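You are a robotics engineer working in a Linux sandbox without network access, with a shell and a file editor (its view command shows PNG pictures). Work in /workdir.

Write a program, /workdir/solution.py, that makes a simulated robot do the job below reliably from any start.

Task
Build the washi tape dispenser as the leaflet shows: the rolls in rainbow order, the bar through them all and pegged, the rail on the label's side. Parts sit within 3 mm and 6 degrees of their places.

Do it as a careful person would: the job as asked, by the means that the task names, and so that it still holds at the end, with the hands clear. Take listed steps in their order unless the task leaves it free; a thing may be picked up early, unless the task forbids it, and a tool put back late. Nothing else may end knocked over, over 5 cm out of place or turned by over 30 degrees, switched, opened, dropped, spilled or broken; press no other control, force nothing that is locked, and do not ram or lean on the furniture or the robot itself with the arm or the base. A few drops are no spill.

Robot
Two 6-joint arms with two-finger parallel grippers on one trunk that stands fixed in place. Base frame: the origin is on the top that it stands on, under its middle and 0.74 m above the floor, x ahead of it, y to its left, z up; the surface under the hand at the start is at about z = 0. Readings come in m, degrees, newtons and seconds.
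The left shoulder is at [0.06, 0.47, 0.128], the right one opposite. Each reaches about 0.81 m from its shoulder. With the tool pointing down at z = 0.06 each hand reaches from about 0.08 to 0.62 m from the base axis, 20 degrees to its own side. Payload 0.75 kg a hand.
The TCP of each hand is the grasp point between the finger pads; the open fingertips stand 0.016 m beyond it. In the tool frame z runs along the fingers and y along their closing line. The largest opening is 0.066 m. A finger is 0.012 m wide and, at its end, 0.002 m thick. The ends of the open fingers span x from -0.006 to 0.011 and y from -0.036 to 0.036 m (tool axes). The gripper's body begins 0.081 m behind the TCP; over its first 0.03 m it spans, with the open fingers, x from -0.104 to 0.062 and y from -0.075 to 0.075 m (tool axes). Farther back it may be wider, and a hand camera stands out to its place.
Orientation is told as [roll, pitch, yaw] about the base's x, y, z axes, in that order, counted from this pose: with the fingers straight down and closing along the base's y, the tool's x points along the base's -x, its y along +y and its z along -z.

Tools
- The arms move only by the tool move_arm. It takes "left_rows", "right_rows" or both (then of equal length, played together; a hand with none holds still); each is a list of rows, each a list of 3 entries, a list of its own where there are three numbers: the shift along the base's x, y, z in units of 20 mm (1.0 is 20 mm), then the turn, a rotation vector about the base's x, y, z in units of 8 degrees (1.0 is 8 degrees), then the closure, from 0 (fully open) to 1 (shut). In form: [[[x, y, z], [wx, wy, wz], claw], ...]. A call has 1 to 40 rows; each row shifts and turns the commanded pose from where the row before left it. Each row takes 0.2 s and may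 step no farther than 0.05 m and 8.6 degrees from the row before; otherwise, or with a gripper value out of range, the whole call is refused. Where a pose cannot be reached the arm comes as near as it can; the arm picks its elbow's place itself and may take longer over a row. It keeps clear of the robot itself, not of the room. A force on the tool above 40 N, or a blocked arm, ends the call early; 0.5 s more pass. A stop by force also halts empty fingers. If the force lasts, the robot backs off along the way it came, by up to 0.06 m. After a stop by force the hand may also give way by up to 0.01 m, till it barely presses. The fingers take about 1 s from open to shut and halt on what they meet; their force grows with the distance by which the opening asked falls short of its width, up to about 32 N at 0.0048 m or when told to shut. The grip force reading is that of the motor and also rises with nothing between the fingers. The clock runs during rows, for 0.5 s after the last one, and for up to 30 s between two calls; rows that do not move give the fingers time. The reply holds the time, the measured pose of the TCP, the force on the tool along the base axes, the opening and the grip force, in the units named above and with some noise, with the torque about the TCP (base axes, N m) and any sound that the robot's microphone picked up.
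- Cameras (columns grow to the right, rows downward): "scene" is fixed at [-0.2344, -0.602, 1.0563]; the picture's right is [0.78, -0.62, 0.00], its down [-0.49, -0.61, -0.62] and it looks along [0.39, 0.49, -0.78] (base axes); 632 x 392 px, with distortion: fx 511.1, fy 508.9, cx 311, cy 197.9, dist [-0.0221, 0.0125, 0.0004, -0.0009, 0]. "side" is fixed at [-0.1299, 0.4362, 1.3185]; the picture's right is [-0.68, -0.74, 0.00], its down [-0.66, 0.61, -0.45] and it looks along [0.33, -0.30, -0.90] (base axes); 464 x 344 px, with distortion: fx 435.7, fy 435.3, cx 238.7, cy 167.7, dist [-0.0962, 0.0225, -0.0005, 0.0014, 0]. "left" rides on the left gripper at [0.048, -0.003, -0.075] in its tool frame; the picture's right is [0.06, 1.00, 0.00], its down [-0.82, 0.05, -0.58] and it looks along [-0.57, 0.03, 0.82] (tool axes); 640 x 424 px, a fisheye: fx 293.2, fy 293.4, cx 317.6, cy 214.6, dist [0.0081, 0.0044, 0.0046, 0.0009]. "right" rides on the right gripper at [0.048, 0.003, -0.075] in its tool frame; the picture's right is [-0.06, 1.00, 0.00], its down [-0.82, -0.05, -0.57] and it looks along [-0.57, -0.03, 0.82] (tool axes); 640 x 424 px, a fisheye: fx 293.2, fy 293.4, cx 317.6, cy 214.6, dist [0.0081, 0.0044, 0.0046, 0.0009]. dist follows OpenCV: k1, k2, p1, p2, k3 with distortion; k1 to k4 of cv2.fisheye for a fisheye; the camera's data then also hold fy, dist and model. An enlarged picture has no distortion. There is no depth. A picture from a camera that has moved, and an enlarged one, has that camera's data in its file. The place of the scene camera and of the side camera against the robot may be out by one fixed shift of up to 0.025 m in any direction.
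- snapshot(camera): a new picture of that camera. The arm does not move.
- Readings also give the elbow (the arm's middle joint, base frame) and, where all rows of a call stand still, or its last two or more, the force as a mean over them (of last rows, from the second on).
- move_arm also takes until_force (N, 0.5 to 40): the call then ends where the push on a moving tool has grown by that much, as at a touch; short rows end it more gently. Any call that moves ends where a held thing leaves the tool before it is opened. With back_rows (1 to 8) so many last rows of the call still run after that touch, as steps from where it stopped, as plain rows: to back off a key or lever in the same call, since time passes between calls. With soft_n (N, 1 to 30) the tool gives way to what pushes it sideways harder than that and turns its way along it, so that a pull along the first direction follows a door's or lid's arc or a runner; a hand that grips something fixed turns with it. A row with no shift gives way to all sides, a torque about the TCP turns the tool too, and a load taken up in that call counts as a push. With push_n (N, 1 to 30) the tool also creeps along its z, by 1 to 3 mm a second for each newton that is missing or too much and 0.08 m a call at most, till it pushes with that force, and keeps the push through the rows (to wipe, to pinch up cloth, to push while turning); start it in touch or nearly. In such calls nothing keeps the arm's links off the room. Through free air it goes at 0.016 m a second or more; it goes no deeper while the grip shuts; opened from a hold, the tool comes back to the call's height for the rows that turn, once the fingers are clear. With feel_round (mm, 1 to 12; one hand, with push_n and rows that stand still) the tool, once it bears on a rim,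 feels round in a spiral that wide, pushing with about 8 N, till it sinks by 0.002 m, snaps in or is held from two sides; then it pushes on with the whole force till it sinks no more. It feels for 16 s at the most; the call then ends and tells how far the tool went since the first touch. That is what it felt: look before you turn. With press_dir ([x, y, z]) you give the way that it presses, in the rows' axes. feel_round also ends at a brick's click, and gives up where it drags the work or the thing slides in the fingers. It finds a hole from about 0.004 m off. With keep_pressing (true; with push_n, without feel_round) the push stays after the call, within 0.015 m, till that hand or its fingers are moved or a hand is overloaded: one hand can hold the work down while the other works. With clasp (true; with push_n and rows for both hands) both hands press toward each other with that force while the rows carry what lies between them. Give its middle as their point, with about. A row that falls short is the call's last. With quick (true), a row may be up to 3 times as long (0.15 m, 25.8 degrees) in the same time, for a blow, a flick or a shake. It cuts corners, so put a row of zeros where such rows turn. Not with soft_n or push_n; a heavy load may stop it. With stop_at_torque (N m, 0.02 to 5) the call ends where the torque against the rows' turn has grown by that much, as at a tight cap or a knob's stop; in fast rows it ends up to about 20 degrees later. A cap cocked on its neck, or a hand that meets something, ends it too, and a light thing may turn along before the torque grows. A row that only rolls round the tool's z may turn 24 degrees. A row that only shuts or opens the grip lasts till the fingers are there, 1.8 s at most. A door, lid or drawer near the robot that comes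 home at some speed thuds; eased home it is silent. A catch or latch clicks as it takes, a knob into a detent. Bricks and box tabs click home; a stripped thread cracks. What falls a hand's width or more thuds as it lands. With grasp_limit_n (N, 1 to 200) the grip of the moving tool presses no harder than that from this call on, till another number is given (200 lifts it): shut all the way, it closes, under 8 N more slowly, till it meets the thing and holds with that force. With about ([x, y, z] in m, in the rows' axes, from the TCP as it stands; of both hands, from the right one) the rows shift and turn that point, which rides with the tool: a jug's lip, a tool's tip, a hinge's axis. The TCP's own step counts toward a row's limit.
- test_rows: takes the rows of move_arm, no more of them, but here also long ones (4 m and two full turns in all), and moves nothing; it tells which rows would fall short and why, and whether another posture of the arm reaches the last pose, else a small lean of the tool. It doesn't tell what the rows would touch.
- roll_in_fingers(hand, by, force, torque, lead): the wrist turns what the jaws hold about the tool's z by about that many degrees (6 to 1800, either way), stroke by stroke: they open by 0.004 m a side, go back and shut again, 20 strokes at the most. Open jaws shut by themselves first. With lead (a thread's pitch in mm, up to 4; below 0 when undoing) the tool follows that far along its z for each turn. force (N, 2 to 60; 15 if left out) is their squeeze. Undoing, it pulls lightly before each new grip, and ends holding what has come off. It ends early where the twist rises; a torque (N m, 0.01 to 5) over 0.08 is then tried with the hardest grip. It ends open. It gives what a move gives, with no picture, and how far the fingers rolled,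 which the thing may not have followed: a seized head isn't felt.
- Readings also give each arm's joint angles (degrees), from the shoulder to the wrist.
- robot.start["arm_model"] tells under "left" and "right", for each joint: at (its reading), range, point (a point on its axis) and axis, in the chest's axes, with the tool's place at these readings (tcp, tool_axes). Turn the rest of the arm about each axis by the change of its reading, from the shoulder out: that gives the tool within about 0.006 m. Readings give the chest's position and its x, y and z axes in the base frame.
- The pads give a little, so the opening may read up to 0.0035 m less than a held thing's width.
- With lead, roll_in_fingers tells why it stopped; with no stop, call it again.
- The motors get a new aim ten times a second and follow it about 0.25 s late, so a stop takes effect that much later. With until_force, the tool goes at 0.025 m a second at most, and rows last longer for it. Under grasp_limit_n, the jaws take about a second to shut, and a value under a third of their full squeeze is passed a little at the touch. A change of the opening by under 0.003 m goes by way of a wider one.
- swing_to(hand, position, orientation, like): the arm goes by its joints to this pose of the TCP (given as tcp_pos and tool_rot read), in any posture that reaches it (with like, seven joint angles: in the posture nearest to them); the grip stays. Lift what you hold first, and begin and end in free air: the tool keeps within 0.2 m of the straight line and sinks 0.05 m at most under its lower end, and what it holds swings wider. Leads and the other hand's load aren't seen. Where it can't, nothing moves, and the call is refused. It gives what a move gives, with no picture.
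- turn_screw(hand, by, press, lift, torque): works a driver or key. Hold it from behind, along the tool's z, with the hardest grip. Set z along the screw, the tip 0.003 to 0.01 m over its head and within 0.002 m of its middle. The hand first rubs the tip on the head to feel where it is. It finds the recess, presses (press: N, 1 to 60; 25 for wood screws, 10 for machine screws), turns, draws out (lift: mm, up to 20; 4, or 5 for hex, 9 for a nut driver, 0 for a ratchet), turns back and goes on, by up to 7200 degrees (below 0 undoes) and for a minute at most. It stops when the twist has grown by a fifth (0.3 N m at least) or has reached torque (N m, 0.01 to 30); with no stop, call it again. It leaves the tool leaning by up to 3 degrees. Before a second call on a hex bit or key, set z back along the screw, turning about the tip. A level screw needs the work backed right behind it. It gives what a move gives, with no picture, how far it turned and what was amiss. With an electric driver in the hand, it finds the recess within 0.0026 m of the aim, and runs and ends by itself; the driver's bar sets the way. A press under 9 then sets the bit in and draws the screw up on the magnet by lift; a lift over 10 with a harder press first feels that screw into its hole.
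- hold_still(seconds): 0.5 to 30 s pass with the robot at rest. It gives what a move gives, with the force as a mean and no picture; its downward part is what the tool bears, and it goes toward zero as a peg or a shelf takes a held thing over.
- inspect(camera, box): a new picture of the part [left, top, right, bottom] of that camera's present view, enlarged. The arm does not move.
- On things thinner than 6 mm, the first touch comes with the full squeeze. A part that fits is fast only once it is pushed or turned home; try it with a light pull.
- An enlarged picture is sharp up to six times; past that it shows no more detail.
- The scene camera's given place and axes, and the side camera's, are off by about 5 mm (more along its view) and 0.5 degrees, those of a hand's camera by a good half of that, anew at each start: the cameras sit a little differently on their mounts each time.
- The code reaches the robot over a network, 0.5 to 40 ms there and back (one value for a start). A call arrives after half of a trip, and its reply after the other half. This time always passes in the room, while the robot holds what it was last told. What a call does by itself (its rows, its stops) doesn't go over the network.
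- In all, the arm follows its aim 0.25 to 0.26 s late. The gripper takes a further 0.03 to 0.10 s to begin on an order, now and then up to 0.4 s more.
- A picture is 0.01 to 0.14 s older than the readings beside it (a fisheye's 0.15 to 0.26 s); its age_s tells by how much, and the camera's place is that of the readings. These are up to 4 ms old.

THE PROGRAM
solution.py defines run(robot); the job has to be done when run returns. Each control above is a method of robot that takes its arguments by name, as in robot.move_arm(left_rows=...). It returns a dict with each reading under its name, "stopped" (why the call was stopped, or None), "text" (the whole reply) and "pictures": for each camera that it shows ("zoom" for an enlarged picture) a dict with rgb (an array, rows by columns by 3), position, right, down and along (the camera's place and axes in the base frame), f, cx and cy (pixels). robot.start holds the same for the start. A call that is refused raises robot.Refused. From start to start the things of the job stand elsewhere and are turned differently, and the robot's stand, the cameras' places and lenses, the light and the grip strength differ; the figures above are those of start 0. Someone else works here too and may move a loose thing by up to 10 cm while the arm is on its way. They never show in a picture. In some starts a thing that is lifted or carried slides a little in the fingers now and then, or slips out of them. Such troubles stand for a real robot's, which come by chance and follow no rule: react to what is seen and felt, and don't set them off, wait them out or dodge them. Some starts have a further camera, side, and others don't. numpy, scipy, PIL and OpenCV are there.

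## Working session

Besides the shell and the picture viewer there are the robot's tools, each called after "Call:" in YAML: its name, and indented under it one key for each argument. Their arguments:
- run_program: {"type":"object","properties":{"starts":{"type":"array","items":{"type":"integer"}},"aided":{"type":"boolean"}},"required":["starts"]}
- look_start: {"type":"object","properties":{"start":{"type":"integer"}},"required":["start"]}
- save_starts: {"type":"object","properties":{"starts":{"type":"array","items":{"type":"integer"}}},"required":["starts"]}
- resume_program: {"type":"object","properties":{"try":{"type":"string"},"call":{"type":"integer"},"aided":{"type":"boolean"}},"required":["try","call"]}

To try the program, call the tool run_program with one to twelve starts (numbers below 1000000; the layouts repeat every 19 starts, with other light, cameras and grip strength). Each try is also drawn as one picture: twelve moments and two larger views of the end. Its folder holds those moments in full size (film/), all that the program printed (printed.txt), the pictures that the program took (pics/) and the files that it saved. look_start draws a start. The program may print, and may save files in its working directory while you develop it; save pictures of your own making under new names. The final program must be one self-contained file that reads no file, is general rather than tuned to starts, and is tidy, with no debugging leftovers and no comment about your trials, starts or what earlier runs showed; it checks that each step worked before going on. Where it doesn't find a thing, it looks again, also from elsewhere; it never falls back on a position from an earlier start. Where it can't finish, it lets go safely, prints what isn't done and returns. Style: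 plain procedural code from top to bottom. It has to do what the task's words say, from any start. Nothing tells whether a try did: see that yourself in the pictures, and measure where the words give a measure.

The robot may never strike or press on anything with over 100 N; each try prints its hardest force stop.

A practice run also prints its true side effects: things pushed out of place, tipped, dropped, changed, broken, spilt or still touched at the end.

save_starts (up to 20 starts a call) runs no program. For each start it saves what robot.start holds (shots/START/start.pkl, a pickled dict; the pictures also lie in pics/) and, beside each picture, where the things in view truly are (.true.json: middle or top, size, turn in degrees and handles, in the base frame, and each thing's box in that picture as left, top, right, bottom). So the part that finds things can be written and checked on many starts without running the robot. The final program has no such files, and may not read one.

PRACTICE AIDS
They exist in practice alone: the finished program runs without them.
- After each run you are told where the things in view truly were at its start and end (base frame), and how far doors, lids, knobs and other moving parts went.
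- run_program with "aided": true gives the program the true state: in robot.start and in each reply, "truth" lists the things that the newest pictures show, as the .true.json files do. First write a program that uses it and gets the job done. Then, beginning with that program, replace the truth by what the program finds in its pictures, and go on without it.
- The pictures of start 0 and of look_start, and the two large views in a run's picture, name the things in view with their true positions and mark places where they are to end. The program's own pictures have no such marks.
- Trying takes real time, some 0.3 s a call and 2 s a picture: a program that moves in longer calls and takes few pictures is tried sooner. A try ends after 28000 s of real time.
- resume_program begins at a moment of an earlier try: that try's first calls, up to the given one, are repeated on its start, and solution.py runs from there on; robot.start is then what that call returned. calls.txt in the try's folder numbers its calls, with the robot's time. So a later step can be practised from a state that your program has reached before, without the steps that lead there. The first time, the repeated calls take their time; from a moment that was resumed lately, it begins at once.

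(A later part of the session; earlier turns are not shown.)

```bash
cd /workdir && cat src/h_plan.py src/i_look.py
```

```text
# ---------------------------------------------------------------- planning ways, views and grips

STANDOFF, LIFT = 70.0, 65.0


def obstacles(job, *but):
    things = [thing for thing in found_things(job) if not any(thing is each for each in but)]
    return [(thing.shape, world(thing)) for thing in things] + [*job.fixtures.values(), (WALL, shift())]


def body_of(arm, q):
    """The hand, the forearm and the load of an arm at these joint readings."""
    T = forward(arm, q + arm.offset)[0] @ arm.tool.T
    forearm = T @ shift(z=-HAND) @ turn(Z, -q[5] / DEG) @ turn(Y, -q[4] / DEG)
    return hand_at(T, arm.width) + [(FOREARM_TUBE, forearm)] + ([(arm.held.shape, T @ arm.held.T)] if arm.held else [])


def room_for(bodies, others):
    return clearance(bodies, others, min(FAR, lowest(bodies)))


def detours(arm, start, end):
    """Lists of postures to go by, the shorter ones first."""
    up, home = np.array([0, -12, -4, 0, 0, 0]) * DEG, home_joints(arm)
    yield []
    for k in (1, 2):
        yield [(start + end) / 2 + k * up]
        yield [start + k * up, end + k * up]
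    yield [start + up, home, end + up]
    for offsets in np.random.default_rng(0).normal(size=(60, 2, 6)) * [10, 12, 12, 15, 15, 25] * DEG:
        yield list(np.linspace(start, end, 7)[[1, 5]] + 1.5 * up + offsets)


def route(job, arm, end):
    """A path of joint readings through free air to a posture, or None."""
    other = other_arm(job, arm)
    others = obstacles(job, arm.held, other.held) + body_of(other, other.q)
    ends = [(q, room_for(body_of(arm, q), others)) for q in (arm.q, end)]
    for detour in detours(arm, arm.q, end):
        corners = [arm.q, *(np.clip(q, JOINT_LOW, JOINT_HIGH) for q in detour), end]
        legs = list(zip(corners, corners[1:]))
        if all(room_for(body_of(arm, q), others) > min(22, *(room - 2 + 50 * np.abs(q - at).max() for at, room in ends))
               for a, b in legs for q in joint_line(arm, a, b, 20)):
            return [q for a, b in legs for q in joint_line(arm, a, b) + [b]][:-1]
    return None


def travel(job, arm, end):
    path = route(job, arm, end)
    if path is None:
        raise Setback(f'the {arm.side} arm has no free way')
    follow(job, (arm, path))


def posture_costs(q):
    room = joint_room(q)
    return np.where(room > 1, np.maximum(18 - room, 0) ** 2 / 70, np.inf)


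def cheapest(costs, count):
    """The indices of the lowest finite costs."""
    order = np.argsort(costs, axis=None, kind='stable')[:count]
    return [np.unravel_index(k, costs.shape) for k in order if np.isfinite(costs.flat[k])]


VIEWPOINTS = np.array([turn(Z, bearing) @ turn(Y, 90 + slope) @ shift(z=-distance) @ turn(Z, roll) @ turn(X, -22)
                       for distance in (150, 190, 240, 300, 380, 470) for bearing in range(0, 360, 20)
                       for slope in (25, 38, 52, 68) for roll in range(0, 360, 45)])


def viewpoint(job, arms, points, sides, distance, busy=()):
    """One of the arms and a posture from which its camera sees the points well, from about that distance and
    from one of the wished sides, clear of the busy bodies. None if there is none."""
    cameras, offsets, rated = shift(*points.mean(0)) @ VIEWPOINTS, VIEWPOINTS[:, :3, 3], []
    wish = (np.abs(np.linalg.norm(offsets, axis=1) - distance) / 110
            - 4 * (unit(offsets) @ unit(np.array(sides)).T).max(1))
    for arm in arms:
        other = other_arm(job, arm)
        others = obstacles(job, other.held) + body_of(other, other.q)
        q = joints_to(arm, cameras @ inverse(arm.camera.T))
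        costs = wish + posture_costs(q) + 0.2 * np.abs(q - arm.q).max(1)
        clear = (k for k in cheapest(costs, 500) if room_for(body_of(arm, q[k]), [*others, *busy]) > 28)
        for k in itertools.islice(clear, 60):
            back = inverse(cameras[k])
            seen = unblocked(apply(back, points), [(shape, back @ T, -0.5) for shape, T in others])
            rated.append(Record(cost=costs[k] - 5 * seen.mean(), arm=arm, q=q[k]))
    rated.sort(key=lambda each: each.cost)
    return next((each for each in rated[:3] + rated[3::4] if route(job, each.arm, each.q)), None)


def crowding(tool, grip, way, others):
    """The cost of how near a hand comes to other things at a grip, on its way there and with its load."""
    fingers = fingers_at(tool, opening_for(grip)) + fingers_at(tool, grip.width)
    if lowest(fingers) < 0.2 or lowest([(PALM, tool)]) < 10:
        return np.inf
    carried = [shift(*way * k) @ tool for k in np.linspace(0, 1, int(np.linalg.norm(way) / 45) + 2)[1:]]
    near = clearance(fingers + [finger for T in carried for finger in fingers_at(T, grip.width)], others, 8)
    if near < 1:
        return np.inf
    far = clearance([(PALM, T) for T in [tool, tool @ shift(z=-STANDOFF), *carried]], others, 24)
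    return (8 - near) ** 2 / 16 + (24 - far) ** 2 / 60 if far > 7 else np.inf


def hold_costs(job, thing, grips, poses, way):
    """For each arm, pose of a thing and grip, the cost of holding it there and carrying it along a way."""
    tools = np.array(poses)[:, None] @ np.array([grip.T for grip in grips])
    lean, costs = np.arccos(np.clip(-tools[..., 2, 2], -1, 1)) / DEG, []
    for arm in job.arms:
        q = joints_to(arm, np.array([tools, shift(*way) @ tools, tools @ shift(z=-STANDOFF)]))
        fit = (lean < 70) & (np.abs(tools[..., 2, 1]) < 0.6) & (np.abs(q - q[0]).max((0, -1)) < 60 * DEG)
        costs.append(np.where(fit, posture_costs(q).max(0), np.inf))
    costs = np.array(costs) + (lean / 40) ** 2 + 5 * np.abs(tools[..., 2, 1]) + [grip.cost for grip in grips]
    others, known = obstacles(job, thing), {}
    for k, n in np.argwhere(np.isfinite(costs).any(0)):
        key = (tools[k, n].round(2) + 0.0).tobytes()
        if key not in known:
            known[key] = crowding(tools[k, n], grips[n], way, others)
        costs[:, k, n] += known[key]
    return costs


def placing_costs(job, step, grips):
    """For each way in, arm, way round of the part and grip, the cost of putting a part in its place."""
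    part, seat = step.part, world(step.anchor) @ step.seat
    costs = []
    for way in step.ways:
        out = world(step.anchor)[:3, :3] @ way * step.start
        blocked = clearance([(part.shape, shift(*out) @ seat)], obstacles(job, part)) < 3
        costs.append(hold_costs(job, part, grips, seat @ np.array(part.same), out) + (np.inf if blocked else 0))
    return np.array(costs)


def handover_costs(given, taken):
    """A guess at how well each of some grips can hand a part over to each of others."""
    def apart(depth, first=0, second=0):
        return cdist(*([apply(grip.T, (3, s * grip.width / 2, depth)) for grip in grips]
                       for grips, s in ((given, first), (taken, second))))

    angle = np.arccos(np.clip(np.inner(*([grip.T[:3, 2] for grip in grips] for grips in (given, taken))), -1, 1)) / DEG
    pads = np.min([apart(10, *sides) for sides in itertools.product(BOTH, BOTH)], 0)
    knuckles, palms = apart(-40), apart(-100)
    costs = 4 + (np.maximum(angle - 110, 0) / 25) ** 2 + (np.maximum(185 - palms, 0) / 25) ** 2
    return np.where((pads > 13) & (knuckles > 60) & (palms > 130), costs + np.maximum(25 - pads, 0) / 4, np.inf)


MEETINGS = np.array([shift(x, y, z) @ turn(Y, back) @ turn(X, over) @ turn(Z, skew)
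                     for x in (190, 260, 330) for y in (-70, 0, 70) for z in (120, 170, 230)
                     for back in (-25, 0, 25, 50, 75) for over in (-20, 0, 20) for skew in (-20, 0, 20)])


def meeting(job, part, giver, given, taken):
    """The giver's joint readings at which the other hand can take a part from it. None if there are none."""
    if clearance(hand_at(given.T, opening_for(given)) + fingers_at(given.T, given.width),
                 hand_at(taken.T, opening_for(taken)) + fingers_at(taken.T, taken.width), 5) < 2.5:
        return None
    if clearance([(PALM, given.T)], [(PALM, taken.T)]) < 15:
        return None
    left, right = (taken.T, given.T) if giver.number else (given.T, taken.T)
    y = unit(apply(left, -HAND * Z) - apply(right, -HAND * Z))
    z = unit(np.cross(y, np.cross(y, left[:3, 2] + right[:3, 2] + 0.01 * left[:3, 0])))
    poses = MEETINGS @ inverse(pose(np.c_[np.cross(y, z), y, z], (given.T[:3, 3] + taken.T[:3, 3]) / 2))
    q = np.array([joints_to(arm, poses @ grip.T @ shift(z=-back))
                  for arm, grip in ((giver, given), (other_arm(job, giver), taken)) for back in (0, STANDOFF)])
    others = obstacles(job, part)
    for k in cheapest(2 * posture_costs(q).max(0) + MEETINGS[:, 2, 3] / 100 + 0.3 * np.abs(q[..., 3]).max(0), 80):
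        hands = [body for grip in (given, taken) for back in (0, STANDOFF)
                 for body in hand_at(poses[k] @ grip.T @ shift(z=-back), OPENING)]
        if room_for(hands + [(part.shape, poses[k])], others) > 28:
            return q[0][k]
    return None


def grip_values(job, step):
    """For none, one and two handovers to come, each arm and each grip: the cost of getting the part placed."""
    values, pairs = [placing_costs(job, step, step.part.grips).min((0, 2))], handover_costs(*[step.part.grips] * 2)
    for _ in range(2):
        values.append((pairs + values[-1][::-1, None]).min(2) + [grip.cost for grip in step.part.grips])
    return np.array(values)


def next_handover(job, part, giver, given, values):
    """The best grip for the other hand, given the values still open, and the giver's posture for it, or None."""
    taker = other_arm(job, giver)
    for left, n in cheapest(handover_costs([given], part.grips) + values[:, taker.number], 30):
        q = meeting(job, part, giver, given, part.grips[n])
        if q is not None and (left == 0 or next_handover(job, part, taker, part.grips[n], values[:left])):
            return part.grips[n], q
    return None


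def first_grip(job, part, values):
    """The arm and the grip to pick a part up with: one that leads to its place, or else any."""
    picks = hold_costs(job, part, part.grips, [world(part)], Z * LIFT)[:, 0]
    for left, a, n in cheapest(values + picks, 60):
        if left == 0 or next_handover(job, part, job.arms[a], part.grips[n], values[:left]):
            return job.arms[a], part.grips[n]
    for a, n in cheapest(picks, 1):
        return job.arms[a], part.grips[n]
    raise Setback(f'no hand can get at the {part.name}')


def resting_place(job, arm):
    """A pose for what a hand holds on a free spot of the table, between the arms if that can be."""
    part, others = arm.held, obstacles(job, arm.held)
    lying = [shift(z=1.5 - lowest([(part.shape, rest @ same)])) @ turn(Z, yaw) @ rest @ same
             for rest, _, _ in part.rests[:2] for same in [*part.same, *part.twins] for yaw in range(0, 360, 30)]
    spots = np.array(list(itertools.product(range(140, 520, 40), range(-400, 401, 40))))
    for spot in spots[np.argsort(np.linalg.norm(spots - (260, 0), axis=1))]:
        if clearance([(part.shape, shift(*spot) @ T) for T in lying[:6]], others) >= FAR:
            poses = shift(*spot) @ np.array(lying)
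            for k, _ in cheapest(hold_costs(job, part, [present_grip(arm)], poses, Z * LIFT)[arm.number], 1):
                return poses[k]
    raise Setback(f'there is no room to lay the {part.name} down')


# ---------------------------------------------------------------- looking round

SURVEY = ((140, 300, 520), (140, 290, 370), (140, 200, 230), (140, 130, 90),
          (410, 200, 110), (410, 220, 240), (410, 290, 370), (410, 300, 520))


def free_arms(job):
    return [arm for arm in job.arms if not arm.held]


def go_home(job, arm):
    if not arm.held:
        arm.claw = 0.0
    if np.abs(arm.q - home_joints(arm)).max() > 5 * DEG:
        travel(job, arm, home_joints(arm))


def views_of(job, arms, spot, reach):
    """Once the arms are at rest, their views of what lies within reach of a spot."""
    take_reading(job, job.robot.hold_still(seconds=0.5))
    views = []
    for arm in arms:
        x, y, z = apply(inverse(world(arm.camera)), spot)
        views.append(take_view(job, arm, np.clip(reach / abs(z), 0.2, 0.9), np.clip((x / z, y / z), -0.6, 0.4)))
    return views


def go_and_see(job, points, sides, distance, reach):
    """Takes a free hand's camera to where it sees the points. Returns that view in a list, or no view."""
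    point = viewpoint(job, free_arms(job), points, sides, distance)
    if point is None:
        return []
    travel(job, point.arm, point.q)
    return views_of(job, [point.arm], points.mean(0), reach)


def survey(job):
    """Views of the whole table from both hands."""
    views = []
    for y, x, to in SURVEY:
        tools = [tool_looking(arm, (x, s * y, 335), (to, s * y, 0), X) for arm, s in zip(job.arms, (1, -1))]
        follow(job, *((arm, joint_line(arm, arm.q, joints_to(arm, T))) for arm, T in zip(job.arms, tools)))
        views += [take_view(job, arm, 0.9) for arm in job.arms]
    follow(job, *((arm, joint_line(arm, arm.q, home_joints(arm))) for arm in job.arms))
    return views


def tracks(job, views, thing):
    """The fits of a thing in those of some views that can tell."""
    fits = []
    for view in views:
        recall(job, view)
        fits.append(track(job, view, thing))
    return [fit for fit in fits if fit]


def review(job, views):
    """Follows the loose things through some views and looks for those that are not where they were."""
    for thing in sorted(found_things(job), key=lambda thing: -thing.shape.radius):
        fits = tracks(job, views, thing) if thing.parent is None else []
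        thing.found = not fits or any(map(is_good, fits))
    for thing in 2 * list(job.things.values()):
        if not thing.found:
            find(job, views, thing)
    take_reading(job, job.reading)


def search(job, thing):
    """Looks for a missing thing where it was last, then at its holder, then all over the table."""
    for spot in [world(each)[:3, 3] for each in (thing, job.things.get(thing.home)) if each]:
        if spot.any() and not thing.found:
            points = circle(60, 25, 8, spot)
            review(job, [view for side in (Y, -Y) for view in go_and_see(job, points, [Z + 0.3 * side], 280, 220)])
    if not thing.found and len(free_arms(job)) == 2:
        for arm in job.arms:
            go_home(job, arm)
        review(job, survey(job))
    if not thing.found:
        raise Setback(f'the {thing.name} is not to be seen')


def lose(job, thing, why):
    if thing.parent is not None:
        attach(job, thing, None)
    thing.found = False
    raise Setback(f'the {thing.name} {why}')


def find_label(job, base):
    """Turns the base's axes so that its brass label faces -y."""
    brass = {}
    for s in BOTH:
        label = block(range(-30, 31, 5), [41 * s], (11, 13, 15))
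        for view in go_and_see(job, apply(world(base), label), [s * world(base)[:3, 1] + 0.8 * Z], 190, 110):
            if not is_good(track(job, view, base)):
                lose(job, base, 'is not where it was')
            points = apply(relative(job, base, view.arm.camera)[0], label)
            if s * unit(relative(job, view.arm.camera, base)[0][:3, 3] - label.mean(0))[1] > 0.4:
                brass[s] = sample(likeness(job, view, 'brass'), project(view, points)[None]).mean()
    lead = brass.get(1, 0.2) - brass.get(-1, 0.2)
    if abs(lead) < 0.08:
        raise Setback('the label is not to be seen')
    if lead > 0:
        turn_over(job, base, turn(Z, 180))


def get_to_know(job, thing):
    """Finds a thing if need be and sees from near how it lies."""
    if not thing.found:
        search(job, thing)
    if not thing.known and thing.shape is BASE:
        find_label(job, thing)
    elif not thing.known:
        T, views = world(thing), []
        face = T[:3, np.argmin(thing.shape.high - thing.shape.low)] * (0.2 if thing.polished else 0.8)
        for s in BOTH if thing.shape is CHEEK else [0]:
            views += go_and_see(job, apply(T, thing.shape.points[::5]), [Z + s * face], 170, thing.shape.radius + 50)
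        if not any(map(is_good, tracks(job, views, thing))):
            lose(job, thing, 'is not where it was')
        choose_twin(job, views, thing)
    thing.known = True


def get_bearings(job):
    views = survey(job)
    for arm in job.arms:
        arm.table = table_tone([view for view in views if view.arm is arm])
        seat_camera(job, take_view(job, arm, 0.45, (0, -0.2)))
    find_leaflet(job, views)
    review(job, views)
    find_leaflet(job, views)
```

```bash
cd /workdir && cat src/j_skill.py src/k_job.py
```

```text
# ---------------------------------------------------------------- taking, handing over and fitting parts

def level_spin(job, thing):
    """Gives a round thing that lies on its side a level y axis, so that its grips close level."""
    T = world(thing)
    if len(thing.same) > 4 and abs(T[2, 2]) < 0.98:
        turn_over(job, thing, turn(Z, np.arctan2(T[2, 1], T[2, 0]) / DEG))


def sight(job, arm, thing, neighbours=False):
    """Corrects the pose of a thing before the fingers by a new view; says whether it showed."""
    views = views_of(job, [arm], apply(world(arm.tool), 40 * Z), 90 if neighbours else 70)
    shown = any(map(is_good, tracks(job, views, thing)))
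    for each in found_things(job) if shown and neighbours else []:
        if each is not thing and clearance([(each.shape, world(each))], [(thing.shape, world(thing))], 45) < 45:
            tracks(job, views, each)
    return shown


def short_of(step):
    """How far a part is from its seat along its way in."""
    return step.seat[:3, :3] @ off_seat(step)[:3] @ step.way


def in_fingers(job, arm, thing, grip):
    """Enters a thing as held; the fingers have pressed it square to their closing line."""
    off = step_of(inverse(world(arm.tool) @ PADS) @ world(thing) @ grip.T @ PADS) * [1, 0, 1, 0, 1, 0]
    pads = world(arm.tool) @ PADS
    put_frame(job, thing, arm.tool, pads @ nudge(off) @ inverse(grip.T @ PADS))
    loosen(job, thing, doubt_in(pads, thing, (1.5, 0.4, 1.5), (2.5, 3, 1.5)))
    arm.held, arm.grip = thing, grip


def holds(arm):
    return abs(arm.width + 1 - arm.grip.width) < min(4.5, 0.6 * arm.grip.width)


def take_hold(job, arm, thing, grip):
    """Closes a hand on a thing that lies somewhere or that the other hand offers."""
    def goal(back=0.0):
        return world(thing) @ grip.T @ shift(z=-back)

    points = apply(inverse(grip.T @ PADS), thing.shape.points)
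    near, offered = 14 - points[np.abs(points[:, 0]) < 15, 2].min(), other_arm(job, arm).held
    arm.claw = 0.0
    travel(job, arm, joints_to(arm, goal(STANDOFF)))
    for back in (near, 1.5):
        if not sight(job, arm, thing, neighbours=back == near and not offered):
            if offered:
                raise Setback(f'the {arm.side} hand does not see the {thing.name}')
            lose(job, thing, 'is not where it was')
        if not offered and clearance(fingers_at(goal(), opening_for(grip)), obstacles(job, thing)) < -0.5:
            raise Setback(f'there is no room for that grip on the {thing.name}')
        arm.way_out, arm.claw = goal(STANDOFF), 1 - opening_for(grip) / OPENING
        if back < near:
            settle(job, arm, goal(near), goal(near)[:3, 3], 3, 2.5)
        slide(job, arm, goal(back))
    settle(job, arm, goal(), apply(goal(), PADS[:3, 3]), 0.8 if grip.width < 14 else 1.2, 1.5)
    set_fingers(job, arm, 0)
    arm.grip = grip
    if not holds(arm):
        thing.known = False
        raise Setback(f'the {arm.side} hand missed the {thing.name}')
    in_fingers(job, arm, thing, grip)


def back_out(job, arm):
    goal, arm.way_out = arm.way_out, None
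    if goal is not None:
        slide(job, arm, goal)


def let_go(job, arm):
    """Opens a hand just enough and draws it back."""
    arm.held, arm.way_out = None, world(arm.tool) @ shift(z=-STANDOFF)
    set_fingers(job, arm, opening_for(arm.grip))
    back_out(job, arm)


def check_hold(job, arm):
    if not sight(job, arm, arm.held) and not holds(arm):
        raise Setback(f'the {arm.held.name} is not in the {arm.side} hand')


def pick_up(job, step):
    part = step.part
    get_to_know(job, part)
    level_spin(job, part)
    arm, grip = first_grip(job, part, grip_values(job, step))
    go_home(job, other_arm(job, arm))
    take_hold(job, arm, part, grip)
    arm.way_out = shift(z=LIFT) @ world(arm.tool)
    back_out(job, arm)


def present_grip(arm):
    return Record(T=inverse(arm.held.T), width=arm.grip.width, cost=0)


def put_down(job, arm):
    part, T = arm.held, resting_place(job, arm)
    go_home(job, other_arm(job, arm))
    travel(job, arm, joints_to(arm, shift(z=LIFT) @ T @ inverse(part.T)))
    slide(job, arm, T @ inverse(part.T), free=False)
    put_frame(job, part, None, T)
    part.found = False
    let_go(job, arm)


def hand_over(job, step, giver):
    """Passes a part to the other hand; if that would lead nowhere, lays it down to be taken anew."""
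    taker = other_arm(job, giver)
    plan = next_handover(job, step.part, giver, present_grip(giver), grip_values(job, step)[:2])
    if plan is None:
        put_down(job, giver)
        return
    go_home(job, taker)
    travel(job, giver, plan[1])
    check_hold(job, giver)
    take_hold(job, taker, step.part, plan[0])
    let_go(job, giver)


def tool_for(step, out, aside=shift()):
    """The tool pose that has the held part so many mm short of its seat."""
    return world(step.anchor) @ aside @ shift(*step.way * out) @ step.seat @ inverse(step.part.T)


def off_seat(step):
    """The step from a part's seat to where it is."""
    return step_of(inverse(world(step.anchor) @ step.seat) @ world(step.part))


def mouth_of(step, out):
    """Where the part's leading end is when the part is so far short of its seat."""
    return apply(world(step.anchor), step.seat[:3, 3] + step.way * (out - step.nose))


def watch(job, step, arms):
    """Corrects the poses of a part and of what it goes into by new views; says whether the part showed."""
    views, base = views_of(job, arms, mouth_of(step, step.gates[0] + 15), 80), job.things['base']
    if not any(map(is_good, tracks(job, views, base))):
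        lose(job, base, 'is not where it was')
    if step.anchor is not base:
        tracks(job, views, step.anchor)
    return any(map(is_good, tracks(job, views, step.part)))


def post_watcher(job, step, arm):
    """Brings the idle hand to where its camera sees the part go in. Returns the arms that watch."""
    tools = [tool_for(step, out) for out in np.linspace(0, step.start, 5)] + [tool_for(step, 0) @ shift(z=-STANDOFF)]
    points = np.vstack([mouth_of(step, step.gates[0] + out) + circle(5, 2, 4) for out in (3, 12, 25)])
    across = world(step.anchor)[:3, 1]
    point = viewpoint(job, free_arms(job), points, [0.7 * Z + s * across for s in BOTH], 150,
                      [body for T in tools for body in body_of(arm, joints_to(arm, T))[:4]])
    if point is None:
        return [arm]
    travel(job, point.arm, point.q)
    return [arm, point.arm]


def line_up(job, step, arms, out, aside):
    """Holds the part still and in line, so far short of its seat."""
    for _ in range(2):
        if not watch(job, step, arms):
            raise Setback(f'the {step.part.name} does not show in the hand')
        if not settle(job, arms[0], tool_for(step, out, aside), mouth_of(step, out), step.mm, step.degrees):
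            break


def pass_gate(job, step, arms, gate):
    """Guides the part's leading end through an opening. Where it meets the rim, tries again a little aside."""
    for k in (0, 0, 1, -1, 0, 2, -2):
        aside = nudge(k * step.grope)
        slide(job, arms[0], tool_for(step, gate + 5, aside))
        line_up(job, step, arms, gate + 5, aside)
        slide(job, arms[0], tool_for(step, gate - 10, aside), 4, free=False)
        watch(job, step, arms)
        if short_of(step) < gate - 4.5:
            return
    raise Setback(f'the {step.part.name} does not go in')


def fit_in(job, step, arm):
    """Carries a part to its place, guides it in and lets go."""
    go_home(job, other_arm(job, arm))
    travel(job, arm, joints_to(arm, shift(z=25) @ tool_for(step, step.start)))
    arms = post_watcher(job, step, arm)
    watch(job, step, arms)
    slide(job, arm, tool_for(step, step.start))
    arm.way_out = tool_for(step, step.start)
    settle(job, arm, arm.way_out, mouth_of(step, step.start), step.mm + 1, step.degrees + 1)
    for gate in step.gates:
        pass_gate(job, step, arms, gate)
    slide(job, arm, tool_for(step, step.end), 5, free=False)
    if not step.way[2]:
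        settle(job, arm, tool_for(step, 0), world(arm.tool)[:3, 3], (1, 1, 3), 2, 3)
    put_frame(job, step.part, job.things['base'], world(step.anchor) @ step.seat)
    loosen(job, step.part, spread(1.5, np.degrees(1.2 / step.part.shape.radius)))
    let_go(job, arm)
    if not watch(job, step, arms):
        lose(job, step.part, 'is not in its place')


def is_seated(step):
    off = off_seat(step)
    tilt = off[3:5] if len(step.part.same) > 4 else off[3:]
    return step.part.found and np.linalg.norm(off[:3]) < 2.6 and np.linalg.norm(tilt) < 5.5 * DEG


def mount(job, step):
    """Does one step of the leaflet, from whatever state its part is in."""
    get_to_know(job, job.things['base'])
    for _ in range(6):
        if len(free_arms(job)) == 2:
            pick_up(job, step)
        arm = next(arm for arm in job.arms if arm.held)
        check_hold(job, arm)
        for way, same, _ in cheapest(placing_costs(job, step, [present_grip(arm)])[:, arm.number], 1):
            step.way = step.ways[way]
            turn_over(job, step.part, inverse(step.part.same[same]))
            fit_in(job, step, arm)
            if not is_seated(step):
                raise Setback(f'the {step.part.name} does not sit right')
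            return
        hand_over(job, step, arm)
    raise Setback(f'no hand can put the {step.part.name} in')


def recover(job):
    """After a setback: sees what the hands still hold and takes them out of the way."""
    for arm in job.arms:
        if arm.held and not holds(arm):
            attach(job, arm.held, None)
            arm.held.found, arm.held = False, None
        if not arm.held and arm.claw == 1:
            set_fingers(job, arm, max(arm.width + 8, opening_for(arm.grip)))
        back_out(job, arm)
    for arm in sorted(job.arms, key=lambda arm: bool(arm.held)):
        go_home(job, arm)


# ---------------------------------------------------------------- the job

def steps_of(job):
    """The leaflet's steps. A part comes along one of its ways; start, gates and end are mm short of its seat:
    where it sets out, where its nose meets an opening and where it is let go. It is lined up within mm and
    degrees; grope is the step aside by which it feels for an opening."""
    def step(part, seat, nose, start, gates, end, mm, degrees, grope, ways=(Z,), anchor='base'):
        return Record(part=job.things[part], anchor=job.things[anchor], seat=seat, nose=nose, start=start, gates=gates,
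                      end=end, mm=np.array(mm), degrees=np.array(degrees), grope=np.r_[grope, 0, 0, 0], ways=ways)

    ends = (('first', -1), ('second', 1))
    cheeks = [step(name + ' cheek', shift(CHEEK_X * s, 0, 37), 29, 45, [15], -3,
                   (0.35, 0.35, 2), (1.5, 1.5, 0.7), (0.5, 0.4, 0)) for name, s in ends]
    rolls = [step(colour + ' roll', shift(POCKET_PITCH * (k - 2.5), 0, 33) @ turn(Y, 90), 21, 60, [17], 0,
                  (0.5, 0.5, 3), 1.2, (0.6, 0, 0)) for k, colour in enumerate(RAINBOW)]
    bar = step('bar', shift(z=38), 91, 180, [161, 100, 29], 0, 0.8, 0.6, (0, 0, 1.2), ways=(X, -X))
    pegs = [step(name + ' peg', shift(HOLE_X * s, 0, 4), 14, 45, [14], 3,
                 (0.5, 0.5, 2), 3, (0.7, 0.5, 0), anchor='bar') for name, s in ends]
    rail = step('rail', shift(0, -22.6, 64), 10, 35, [8], -2, (0.4, 0.4, 2), (1, 1, 0.4), (0.5, 0.5, 0))
    return [*cheeks, *rolls, bar, *pegs, rail]


def suits(job, steps, T):
    """Whether every step could be done at ease with the base at the pose T."""
    stages, base = [], job.things['base']
    for step in steps:
        stages.append((step, saved_belief(job)))
        put_frame(job, step.part, base, world(step.anchor) @ step.seat)
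        step.part.found = True
    easy = True
    for step, stage in stages[::-1]:
        restore_belief(job, stage)
        base.T = T
        easy = easy and placing_costs(job, step, step.part.grips).min() < 5
    restore_belief(job, stages[0][1])
    return easy


def base_shift(job, steps):
    """The least slide of the base to where it suits: the arm, the grip and the poses on the way, or None."""
    base = job.things['base']
    others = obstacles(job, base)
    room = min(12, clearance([(BASE, base.T)], others) - 1)
    slides = np.array(list(itertools.product(range(-120, 121, 20), range(-120, 121, 20), range(-78, 79, 13))))
    for x, y, yaw in slides[np.argsort(np.linalg.norm(slides / (45, 45, 28), axis=1))[1:700]]:
        poses = [shift(k * x, k * y) @ base.T @ turn(Z, k * yaw) for k in np.linspace(0, 1, 6)]
        if all(clearance([(BASE, T)], others) > room for T in poses) and all(suits(job, steps, T) for T in poses[-2:]):
            for a, n in cheapest(hold_costs(job, base, base.grips, poses, Z).max(1), 1):
                return job.arms[a], base.grips[n], poses
    return None


def make_room(job, steps):
    """Slides the base a little if it stands where the hands could not do every step."""
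    base = job.things['base']
    for _ in range(3):
        get_to_know(job, base)
        plan = None if suits(job, steps, base.T) else base_shift(job, steps)
        if plan is None:
            return
        arm, grip, poses = plan
        go_home(job, other_arm(job, arm))
        take_hold(job, arm, base, grip)
        start = world(arm.tool)
        follow(job, (arm, [joints_to(arm, T @ inverse(poses[0]) @ start) for T in poses[1:]]), free=False)
        slid = world(base)
        put_frame(job, base, None, shift(*slid[:2, 3]) @ turn(Z, np.arctan2(slid[1, 0], slid[0, 0]) / DEG))
        loosen(job, base, level_doubt(base, (4, 4, 0.1), (0.1, 0.1, 4)))
        follow(job, (arm, [arm.q]), free=False)
        let_go(job, arm)
        base.found = sight(job, arm, base)


def run(robot):
    job = make_job(robot)
    get_bearings(job)
    steps = steps_of(job)
    for step in steps:
        for attempt in range(3):
            try:
                if attempt:
                    recover(job)
                if step is steps[0] and len(free_arms(job)) == 2:
                    make_room(job, steps)
                mount(job, step)
                break
            except Setback as setback:
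                print(setback)
        else:
            print('not done:', step.part.name)
            return
    recover(job)
```

```bash
cd /workdir && cat build.sh ed.py exp/dbg.py exp/rec.py exp/noroll.py lg.sh vw.py dev.py calib.py
```

```text
#!/bin/sh
# build.sh [extra files]: concatenates the sources
cd /workdir; cat src/*.py "$@" > solution.py
import re,glob
def _f(key):
    return glob.glob(f'/workdir/src/{key}*.py')[0]
def sub(key,old,new):
    p=_f(key);s=open(p).read();assert s.count(old)==1,(s.count(old),old);open(p,'w').write(s.replace(old,new))
def put(text,key=None,after=None):
    """replaces (or adds) each top-level def in text"""
    for part in re.split(r'\n\n\n(?=def )',text.strip('\n')):
        name=re.match(r'def (\w+)',part).group(1)
        for p in sorted(glob.glob('/workdir/src/*.py')):
            s=open(p).read();m=re.search(r'^def %s\(.*?(?=\n\n\n|\n*\Z)'%name,s,re.S|re.M)
            if m: open(p,'w').write(s[:m.start()]+part+s[m.end():]);break
        else:
            for p in sorted(glob.glob('/workdir/src/*.py')) if after else []:
                s=open(p).read();m=re.search(r'^def %s\(.*?(?=\n\n\n|\n*\Z)'%after,s,re.S|re.M)
                if m: open(p,'w').write(s[:m.end()]+'\n\n\n'+part+s[m.end():]);break
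            else: open(_f(key),'a').write('\n\n'+part+'\n')
        after=name
def drop(*names):
    for name in names:
        for p in sorted(glob.glob('/workdir/src/*.py')):
            s=open(p).read();m=re.search(r'\n\n\ndef %s\(.*?(?=\n\n\n|\n*\Z)'%name,s,re.S)
            if m: open(p,'w').write(s[:m.start()]+s[m.end():]);break
        else: assert 0,name
def show(*names):
    s=''.join(open(p).read() for p in sorted(glob.glob('/workdir/src/*.py')))
    for name in names: print(re.search(r'^def %s\(.*?(?=\n\n\n|\n*\Z)'%name,s,re.S|re.M).group(0)+'\n')
if __name__=='__main__':
    import sys;show(*sys.argv[1:])


import traceback
np.set_printoptions(precision=1,suppress=True,linewidth=220)
DBG=Record(job=None,log=None,states=None,depth=0)
def log(*a):
    j=DBG.job;print(f"{j.robot.n:4d} {j.reading['clock']:5.0f}"+' '*DBG.depth,*a,file=DBG.log,flush=True)
def s6(v): return np.r_[v[:3],v[3:]/DEG]
def snap(job):
    ix={id(f):k for k,f in enumerate(job.frames)}
    return np.float32(job.cov),[{k:(ix.get(id(v)) if k in('parent','held') else v) for k,v in vars(f).items() if k in('T','parent','held','q','offset','width','table','found','known','sag','grip','claw')} for f in job.frames],job.fixtures.get('leaflet',(0,None))[1]
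def hook(name,before=None,after=None):
    f=globals()[name]
    def g(*a,**k):
        if before: log(name,before(*a,**k))
        DBG.depth+=1;t=time.process_time()
        try: r=f(*a,**k)
        except Setback as e:
            if not hasattr(e,'told'): e.told=1;log('SETBACK',e)
            raise
        finally: DBG.depth-=1
        m=after(r,*a,**k) if after else None
        t=time.process_time()-t
        if m is not None: log(name,'->',m,'[%.0fs]'%t if t>3 else '')
        return r
    globals()[name]=g
def _job(r,robot):
    DBG.job=r;DBG.log=open('log.txt','w');DBG.states=open('states.pkl','wb')
def _view(v,job,arm,*a,**k):
    v.n=job.robot.n;pickle.dump((v.n,snap(job)),DBG.states);DBG.states.flush()
_tracks=tracks
def tracks(job,views,thing):
    fits=[];o=[]
    for v in views:
        recall(job,v);A=relative(job,thing,v.arm.camera)[0];f=_tracks(job,[v],thing);fits+=f
        o.append(f'{v.arm.side[0]}{v.n}:'+('s%.2f c%.2f L%.0f d%.1f/%.1f'%(f[0].support,f[0].colour,f[0].length,*gap(A,f[0].T)) if f else '-'))
    if len(views)<5: log('see',thing.name,*o)
    return fits
def gtxt(g): return f'pad{apply(g.T,PADS[:3,3])} z{g.T[:3,2]} y{g.T[:3,1]}'
def err(arm,goal,point):
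    T=world(arm.tool);return np.r_[apply(T@inverse(goal),point)-point,rotvec(T[:3,:3]@goal[:3,:3].T)/DEG]
hook('make_job',after=_job);hook('take_view',after=_view)
hook('mount',lambda job,s:s.part.name,lambda r,job,s:f'DONE {s.part.name} {s6(off_seat(s))}')
hook('find',after=lambda r,job,v,t:f'{t.name} {world(t)[:3,3]} z{world(t)[:3,2]}' if r else f'{t.name} NO')
hook('choose_twin',after=lambda r,job,v,t:f'{t.name} lead {r:.0f}' if t.twins else None)
hook('take_hold',lambda job,a,t,g:f'{a.side} {t.name} {gtxt(g)} q{joints_to(a,world(t)@g.T)/DEG}',lambda r,job,a,t,g:f'width {a.width:.1f}')
hook('check_hold',after=lambda r,job,a:f'w{a.width:.1f} off{s6(step_of(inverse(PADS)@a.held.T@a.grip.T@PADS))}')
hook('settle',after=lambda r,job,a,g,p,*x,**k:f'{err(a,g,p)}' if r else None)
hook('slide',after=lambda r,job,a,g,*x,**k:f'{err(a,g,g[:3,3])}')
hook('watch',after=lambda r,job,s,*a:f'{s6(off_seat(s))}')
hook('fit_in',lambda job,s,a:f'{a.side} {gtxt(present_grip(a))} q{joints_to(a,tool_for(s,0))/DEG}')
hook('grip_values',after=lambda r,*a:r.min(2).ravel());hook('first_grip',after=lambda r,*a:'');hook('search',lambda j,t:t.name)
hook('put_down',lambda j,a:a.side);hook('base_shift',after=lambda r,*a:r and f'{s6(step_of(inverse(r[2][0])@r[2][-1]))}');hook('pass_gate',lambda j,s,a,g:g)
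_run=run
def run(robot):
    try: _run(Recorder(robot))
    except Exception: print(traceback.format_exc()[-700:])


import pickle, time
class Recorder:
    """logs every call and reply (without pixels) for replay"""
    def __init__(s,robot):
        s.robot=robot;s.start=robot.start;s.Refused=robot.Refused;s.f=open('calls.pkl','wb');s.n=0;s.truth={}
        s.dump('start',{},robot.start)
    def dump(s,name,kw,r):
        pickle.dump((name,kw,{k:({c:{a:b for a,b in p.items() if a!='rgb'} for c,p in v.items()} if k=='pictures' else v) for k,v in r.items()}),s.f);s.f.flush()
    def __getattr__(s,name):
        def call(**kw):
            r=getattr(s.robot,name)(**kw);s.n+=1;s.dump(name,kw,r);s.last=r;return r
        return call

_steps_of=steps_of
def steps_of(job): return [s for s in _steps_of(job) if 'roll' not in s.part.name]
#!/bin/sh
# lg.sh run from to [exclude-regex]
awk -v a=$2 -v b=$3 '$1>=a && $1<=b' runs/*$1/log.txt | grep -Ev "${4:-^$}" | sed -E 's/ +/ /g; s/\[ /[/g; s/ \]/]/g' | cut -d' ' -f2,4- | cut -c1-170
# vw.py run n n n ... : pictures with the tracked edges;  n:x,y,half crops
from dev import *
import os
os.system('rm -f /workdir/v/a.png');ims=[];cols=3;size=440
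for a in sys.argv[1:]:
    if 'start' in a: R=Run(a);continue
    if a[0]=='c': cols=int(a[1:]);continue
    if a[0]=='s': size=int(a[1:]);continue
    raw=a[0]=='r';prior=a[0]=='p';n,*c=a.lstrip('rp').split(':');job,v=R.at(int(n))
    if not prior:
        for th in sorted(found_things(job),key=lambda t:-t.shape.radius):
            if 'holder' not in th.name and 'rest' not in th.name: track(job,v,th)
    x,y,h=map(int,c[0].split(',')) if c else (320,320,320);k=size/2/h
    im=draw_edges(job,v,[] if raw else None,k);ims.append(cv2.getRectSubPix(im,(size,size),(x*k,y*k)))
mont(ims,'/workdir/v/a.png',cols)
import glob,sys,pickle,time
for f in sorted(glob.glob('/workdir/src/*.py')): exec(compile(open(f).read(),f,'exec'))
from PIL import Image
from mont import mont
from data import load,rgb
np.set_printoptions(precision=2,suppress=True,linewidth=200)
def draw_edges(job,view,things=None,scale=1,crop=None,gain=1):
    im=cv2.resize(np.uint8(np.clip(view.rgb*gain,0,255)),None,fx=scale,fy=scale,interpolation=cv2.INTER_CUBIC)
    for th in things if things is not None else found_things(job):
        e=visible_edges(view,th,relative(job,th,view.arm.camera)[0],blockers_of(job,view,th) if th.at is not None else [])
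        for u,s in zip(e.pixels,e.outline): cv2.circle(im,tuple(np.round(((u+.5)*scale-.5)*16).astype(int).tolist()),10,(255,0,255) if s else (0,255,255),-1,cv2.LINE_AA,4)
    return im
def old_job(d):
    n=int(d.split('start')[1]);start=pickle.load(open(f'/workdir/shots/{n}/start.pkl','rb'))
    job=make_job(Record(start=start));L=[l for l in load(d) if l['cam'] in('left','right')];V=[]
    for l in L:
        for a in job.arms: a.q=joints_for(a,read_pose(l['read'],a.side))
        v=make_view(job,job.arms[l['cam']=='right'],dict(l['pic'],rgb=rgb(l)));v.l=l;V.append(v)
    for a in job.arms: a.table=table_tone([v for v in V if v.arm is a])
    return job,V
def old_attend(job,v):
    for a,q in zip(job.arms,v.joints): set_joints(job,a,q);a.width=1000*v.l['read'][a.side+'_gripper_width']
def calls(d):
    out=[];f=open(d+'/calls.pkl','rb')
    while True:
        try: out.append(pickle.load(f))
        except Exception: return out
def picfile(d,C,i): return sorted(glob.glob(d+'/pics/*_zoom.png'),key=lambda f:int(f.split('/')[-1].split('_')[0]))[sum(c[0]=='inspect' for c in C[:i])]
def picture(d,C,i): return dict(C[i][2]['pictures']['zoom'],rgb=np.array(Image.open(picfile(d,C,i)).convert('RGB')))
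def survey_job(d):
    C=calls(d);job=make_job(Record(start=C[0][2]));V=[];job.truth={}
    for i,(n,kw,r) in enumerate(C):
        if n=='move_arm': take_reading(job,r)
        if n=='inspect':
            V.append(make_view(job,job.arms[kw['camera']=='right'],picture(d,C,i)));V[-1].reading=job.reading;V[-1].n=i
        for t in r.get('truth') or []: job.truth[t['name'],tuple(t['centre'])]=t
    for a in job.arms: a.table=table_tone([v for v in V[:16] if v.arm is a])
    return job,V
TN={'roll':'dotted tape roll','holder':None,'bar':'spindle bar','cheek':'end cheek','rail':'notched rail','base':'dispenser base','rest':None,'peg':'lock peg','leaflet':None}
def truth_of(truths,th):
    name=TN[th.name.split()[-1]] or th.name;p=apply(world(th),th.shape.middle)
    c=[t for t in truths if t['name']==name]
    if not c: return None,None
    t=min(c,key=lambda t:np.linalg.norm(np.array(t['centre'])*1000-p));return t,p-np.array(t['centre'])*1000
def snap(job):
    ix={id(f):k for k,f in enumerate(job.frames)}
    return np.float32(job.cov),[{k:(ix.get(id(v)) if k in('parent','held') else v) for k,v in vars(f).items() if k in('T','parent','held','q','offset','width','table','found','known','sag','grip','claw')} for f in job.frames],job.fixtures.get('leaflet',(0,None))[1]
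def s6(v): return np.r_[v[:3],v[3:]/DEG]
def unsnap(job,st):
    job.cov=np.float64(st[0]);job.cov+=1e-6*np.diag(np.diag(job.cov))
    for f,d in zip(job.frames,st[1]): vars(f).update({k:(None if v is None else job.frames[v]) if k in('parent','held') else v for k,v in d.items()})
    if st[2] is not None: job.fixtures['leaflet']=(LEAFLET,st[2])
class Run:
    def __init__(s,d):
        s.d=d=sorted(glob.glob(f'/workdir/runs/*{d}'))[-1];s.C=calls(d);s.S={};f=open(d+'/states.pkl','rb')
        while True:
            try: n,st=pickle.load(f);s.S[n]=st
            except Exception: break
        s.job=make_job(Record(start=s.C[0][2]))
    def at(s,n):
        unsnap(s.job,s.S[n]);s.job.reading=[c[2] for c in s.C[:n] if c[0]!='inspect'][-1]
        return s.job,make_view(s.job,s.job.arms[s.C[n][1]['camera']=='right'],picture(s.d,s.C,n))
# calib.py thing-suffix maxdist runs... : shifts of each coordinate level of a shape
from dev import *
key,far=sys.argv[1],float(sys.argv[2]);rowsets=[]
for d in sys.argv[3:]:
    R=Run(d);seen=[]
    for n in R.S:
        if n<28: continue
        job,v=R.at(n)
        for th in found_things(job):
            if not th.name.endswith(key): continue
            T=relative(job,th,v.arm.camera)[0]
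            if np.linalg.norm(T[:3,3])>far or any(gap(T,U)[0]<12 and gap(T,U)[1]<8 for U in seen): continue
            f=track(job,v,th)
            if not is_good(f) or f.length<3*th.shape.radius: continue
            seen.append(T);e=visible_edges(v,th,f.T,blockers_of(job,v,th));at,w=edge_matches(v,e,5,likeness(job,v,th.material))
            P=th.shape.edges;ix=cdist(e.pixels,project(v,apply(f.T,P[:,:3]))).argmin(1);rowsets.append((P[ix],e,at,w));shape=th.shape
C=np.vstack(shape.solids+[o[0] for o in shape.outlines if len(o[0])<6 or key=='roll']);rnd=key in('roll','peg')
sym={'base':(1,1,0),'cheek':(1,0,0),'bar':(1,1,1),'rail':(1,1,0),'roll':(0,0,1),'peg':(0,0,0),'bar rest':(1,0,0)}.get(key,(0,1,0))
val=lambda P,a:np.hypot(P[:,0],P[:,1]) if rnd and a==0 else np.abs(P[:,a]) if sym[a] else P[:,a]
L=[(a,l) for a in ((0,2) if rnd else range(3)) for l in np.unique(val(C,a).round(2))]
def Js(P,e):
    cols=[(np.abs(val(P,a)-l)<(.09 if rnd and a==0 else .02))*(np.sum(e.J[:,:2]*unit(P[:,:2]),1) if rnd and a==0 else e.J[:,a]*(np.sign(P[:,a]) if sym[a] else 1)) for a,l in L]
    if key=='bar':
        r=np.c_[P[:,0]-79.2*np.sign(P[:,0]),P[:,1]];m=np.linalg.norm(r,axis=1)<3.5;cols+=[m*e.J[:,0]*np.sign(P[:,0]),m*np.sum(e.J[:,:2]*unit(r),1)]
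    return np.array(cols+[e.outline*1.]).T
x=np.zeros(len(L)+1+2*(key=='bar'));ps=[np.zeros(6) for _ in rowsets]
for sg in (2,2,1.5,1.5,1,1,.8,.8):
    A=np.eye(len(x))*1.;k=max(range(len(L)),key=lambda k:abs(L[k][1]));A[k,k]=1e6
    if key=='cheek': A[L.index((1,30.)),L.index((1,30.))]=1e6
    b=-A@x;keep=[];cnt=0
    for (P,e,at,w),p in zip(rowsets,ps):
        S=Js(P,e);m=at-(e.J@p+S@x)[:,None];sh=w*np.exp(-.5*(m/sg)**2);sh/=sh.sum(1,keepdims=True)+.06;W=sh.sum(1);r=(sh*m).sum(1)
        Hp=np.linalg.inv((e.J.T*W)@e.J+np.linalg.inv(spread(2,1.5)));B=(S.T*W)@e.J;A+=(S.T*W)@S-B@Hp@B.T;b+=S.T@r-B@Hp@e.J.T@r;keep.append((Hp,B,e.J.T@r));cnt=cnt+np.array([(np.abs(S)>.3).T@W,(np.abs(S)>.3).sum(0)])
    dx=np.linalg.solve(A,b);x+=dx
    for p,(Hp,B,g) in zip(ps,keep): p+=Hp@(g-B.T@dx)
print(len(rowsets),'views; bias px %.2f'%x[-1],x[len(L):-1],'; '.join('%s%g%+.2f(%.0f%%)'%('xyz'[a],l,dx,100*c/(n+1e-9)) for (a,l),dx,c,n in zip(L,x,*cnt)))
```

View /workdir/start0/pics/000_scene.png

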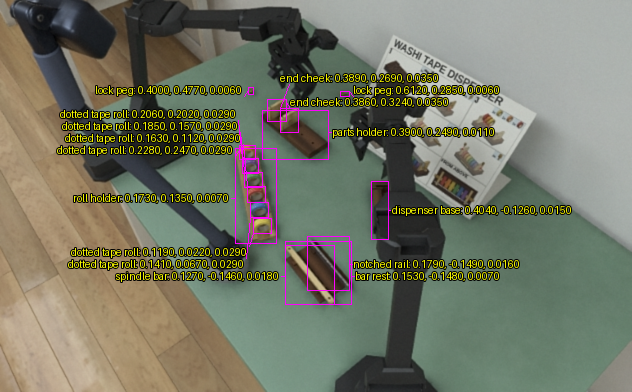

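```bash
cd /workdir && ls runs/015_start31 && grep -n "mount\|SETBACK" runs/015_start31/log.txt | cut -c1-140 && grep -n "mount\|SETBACK" runs/015_start28/log.txt | cut -c1-140
```

```text
calls.pkl
calls.txt
film
film.png
log.txt
pics
printed.txt
solution.py
states.pkl
33:  49   105 mount first cheek
90: 114   197 mount -> DONE first cheek [-0.1 -0.4 -1.4  0.   0.3 -0. ] [4s]
91: 114   197 mount second cheek
133: 165   261 mount -> DONE second cheek [-0.5  0.1 -0.7  0.  -0.3  0.1] [5s]
134: 165   261 mount bar
238: 276   358    SETBACK the bar does not go in
240: 280   372 mount bar
332: 376   444    SETBACK the bar does not go in
334: 380   459 mount bar
427: 482   536    SETBACK the bar does not go in
23:  33    54 mount first cheek
77: 101   147 mount -> DONE first cheek [-0.2  0.7 -0.9  0.5  0.2 -0.3] [4s]
78: 101   147 mount second cheek
132: 173   239 mount -> DONE second cheek [-0.4 -1.3 -0.1 -0.4 -0.2  0.2] [4s]
133: 173   239 mount bar
237: 284   335    SETBACK the bar does not go in
239: 287   348 mount bar
294: 346   399 mount -> DONE bar [ 0.6  0.1 -1.3  0.1 -0.1  0.1] 
295: 346   399 mount first peg
297: 349   403  SETBACK the first peg is not where it was
298: 351   413 mount first peg
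315: 360   425   SETBACK no hand can get at the first peg
316: 361   427 mount first peg
318: 361   427   SETBACK no hand can get at the first peg
```

```bash
cd /workdir && ./lg.sh 015_start31 165 225 'xxx' | head -80
```

```text
165 see base l164:s0.74 c0.77 L566 d0.8/0.2 r165:s0.75 c0.67 L627 d0.4/0.0
165 see second cheek l164:s0.91 c0.75 L129 d1.3/1.1 r165:s0.88 c0.83 L139 d1.4/1.0
165 watch -> [-0.5 0.1 -0.7 0. -0.3 0.1] 
165 mount -> DONE second cheek [-0.5 0.1 -0.7 0. -0.3 0.1] [5s]
165 mount bar
168 see bar r168:s0.94 c0.94 L353 d1.7/0.4
168 grip_values -> [inf 0.5 4.5 inf inf 8.5] 
168 first_grip -> 
169 take_hold right bar pad[-83. 0. 0.] z[0.3 0. -1.] y[0. -1. 0.] q[22. 0.3 134.8 20.7 43.4 85.8]
172 see bar r172:s0.94 c0.94 L148 d0.6/0.0
172 see base r172:-
172 see first cheek r172:-
172 see bar rest r172:s0.85 c0.83 L235 d1.2/0.3
172 see rail r172:s0.92 c0.95 L116 d1.2/0.9
173 slide -> [-3.8 -1.7 -1.7 -0.5 0.7 -0.2] 
175 see bar r175:s0.93 c0.93 L129 d0.5/0.2
176 settle -> [-0.2 -0.7 0.6 -0.3 0.2 -0.1] 
177 slide -> [-1.3 -0.9 -0.6 -0.4 0.2 -0.3] 
178 settle -> [-0.3 -0.6 -0.4 -0.3 -0.2 0.1] 
179 take_hold -> width 11.0 
180 slide -> [1.2 2.1 1.4 0.2 -0.3 0.5] 
182 see bar r182:s0.92 c0.87 L109 d1.9/1.9
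182 check_hold -> w11.0 off[0.8 -0.1 -0.7 -1.2 -0.9 0.] 
182 fit_in right pad[-83.5 -0.1 -0.9] z[0.3 0. -1.] y[0. -1. -0.] q[84.2 18.5 108.4 -19.3 46.8 -104.6]
188 see base r187:- l188:s0.78 c0.83 L524 d1.8/0.6
188 see bar r187:s0.91 c0.79 L119 d0.8/0.5 l188:s0.82 c0.46 L138 d3.9/1.2
188 watch -> [-181.8 -7.2 13.3 -4.2 1.9 -0.4] 
189 slide -> [0.4 -2.1 -2.5 -1.3 0.4 0.3] 
190 settle -> [-1. -0.5 -1.3 -0.8 0.7 0.5] 
190 pass_gate 161
191 slide -> [-1. 1. 1.2 -0.1 0.1 0.2] 
194 see base r193:- l194:s0.75 c0.84 L525 d0.4/0.0
194 see bar r193:s0.92 c0.81 L119 d0.9/0.5 l194:s0.82 c0.50 L167 d1.9/0.6
194 watch -> [-166.3 0.5 0. -0.2 0.2 -0.] 
195 slide -> [-7.4 -1.7 0.5 0.5 0.3 0.1] 
198 see base r197:- l198:s0.68 c0.72 L530 d0.2/0.1
198 see bar r197:s0.92 c0.81 L119 d0.9/0.4 l198:s0.83 c0.48 L166 d1.4/0.3
198 watch -> [-159.4 0.2 0. 0.4 -0.1 0.] 
199 slide -> [0.4 0.8 0.8 0. 0. -0.4] 
202 see base r201:- l202:s0.76 c0.84 L532 d0.4/0.1
202 see bar r201:s0.92 c0.81 L119 d0.7/0.3 l202:s0.82 c0.48 L171 d1.3/0.2
202 watch -> [-164.8 0.1 0.4 -0. -0. -0.3] 
203 settle -> [0.3 -0. 0.3 0.1 -0. -0.3] 
206 see base r205:- l206:s0.75 c0.84 L532 d0.2/0.0
206 see bar r205:s0.92 c0.79 L119 d0.6/0.3 l206:s0.83 c0.50 L167 d0.7/0.2
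206 watch -> [-165.6 0.2 0.3 0. -0.1 -0.3] 
207 slide -> [-7.3 -2.6 0.2 0.3 0.6 0.6] 
210 see base r209:- l210:s0.70 c0.72 L539 d0.2/0.1
210 see bar r209:s0.91 c0.76 L119 d0.6/0.3 l210:s0.83 c0.49 L166 d0.9/0.3
210 watch -> [-159.5 -0. -0.4 0.5 0. 0.4] 
211 slide -> [-0.2 -0.3 0. 0.3 0. -0.1] 
214 see base r213:- l214:s0.77 c0.84 L537 d0.1/0.1
214 see bar r213:s0.92 c0.82 L117 d0.4/0.2 l214:s0.82 c0.49 L171 d1.0/0.2
214 watch -> [-165.6 -0.1 1.3 0.3 -0.2 -0.1] 
215 slide -> [-7.6 -2.3 0.4 -0. 0.2 0.] 
218 see base r217:- l218:s0.69 c0.72 L537 d0.1/0.0
218 see bar r217:s0.92 c0.82 L117 d0.6/0.3 l218:s0.83 c0.48 L167 d0.9/0.3
218 watch -> [-159.3 0.3 1.2 0.3 -0.2 -0.3] 
219 slide -> [1.4 -1.4 -1.5 -0.5 -0.1 0.1] 
222 see base r221:- l222:s0.77 c0.85 L537 d0.2/0.0
222 see bar r221:s0.92 c0.80 L115 d0.4/0.2 l222:s0.82 c0.47 L175 d0.8/0.0
222 watch -> [-164.6 -1.8 -2.8 -0.6 -0.1 0.1] 
224 settle -> [-0.4 -0. -0.5 0.2 0. -0.] 
```

```bash
cd /workdir && python3 vw.py 015_start31 197 198 r198:320,330,130 c3 s520
```

```text
(no output)
```

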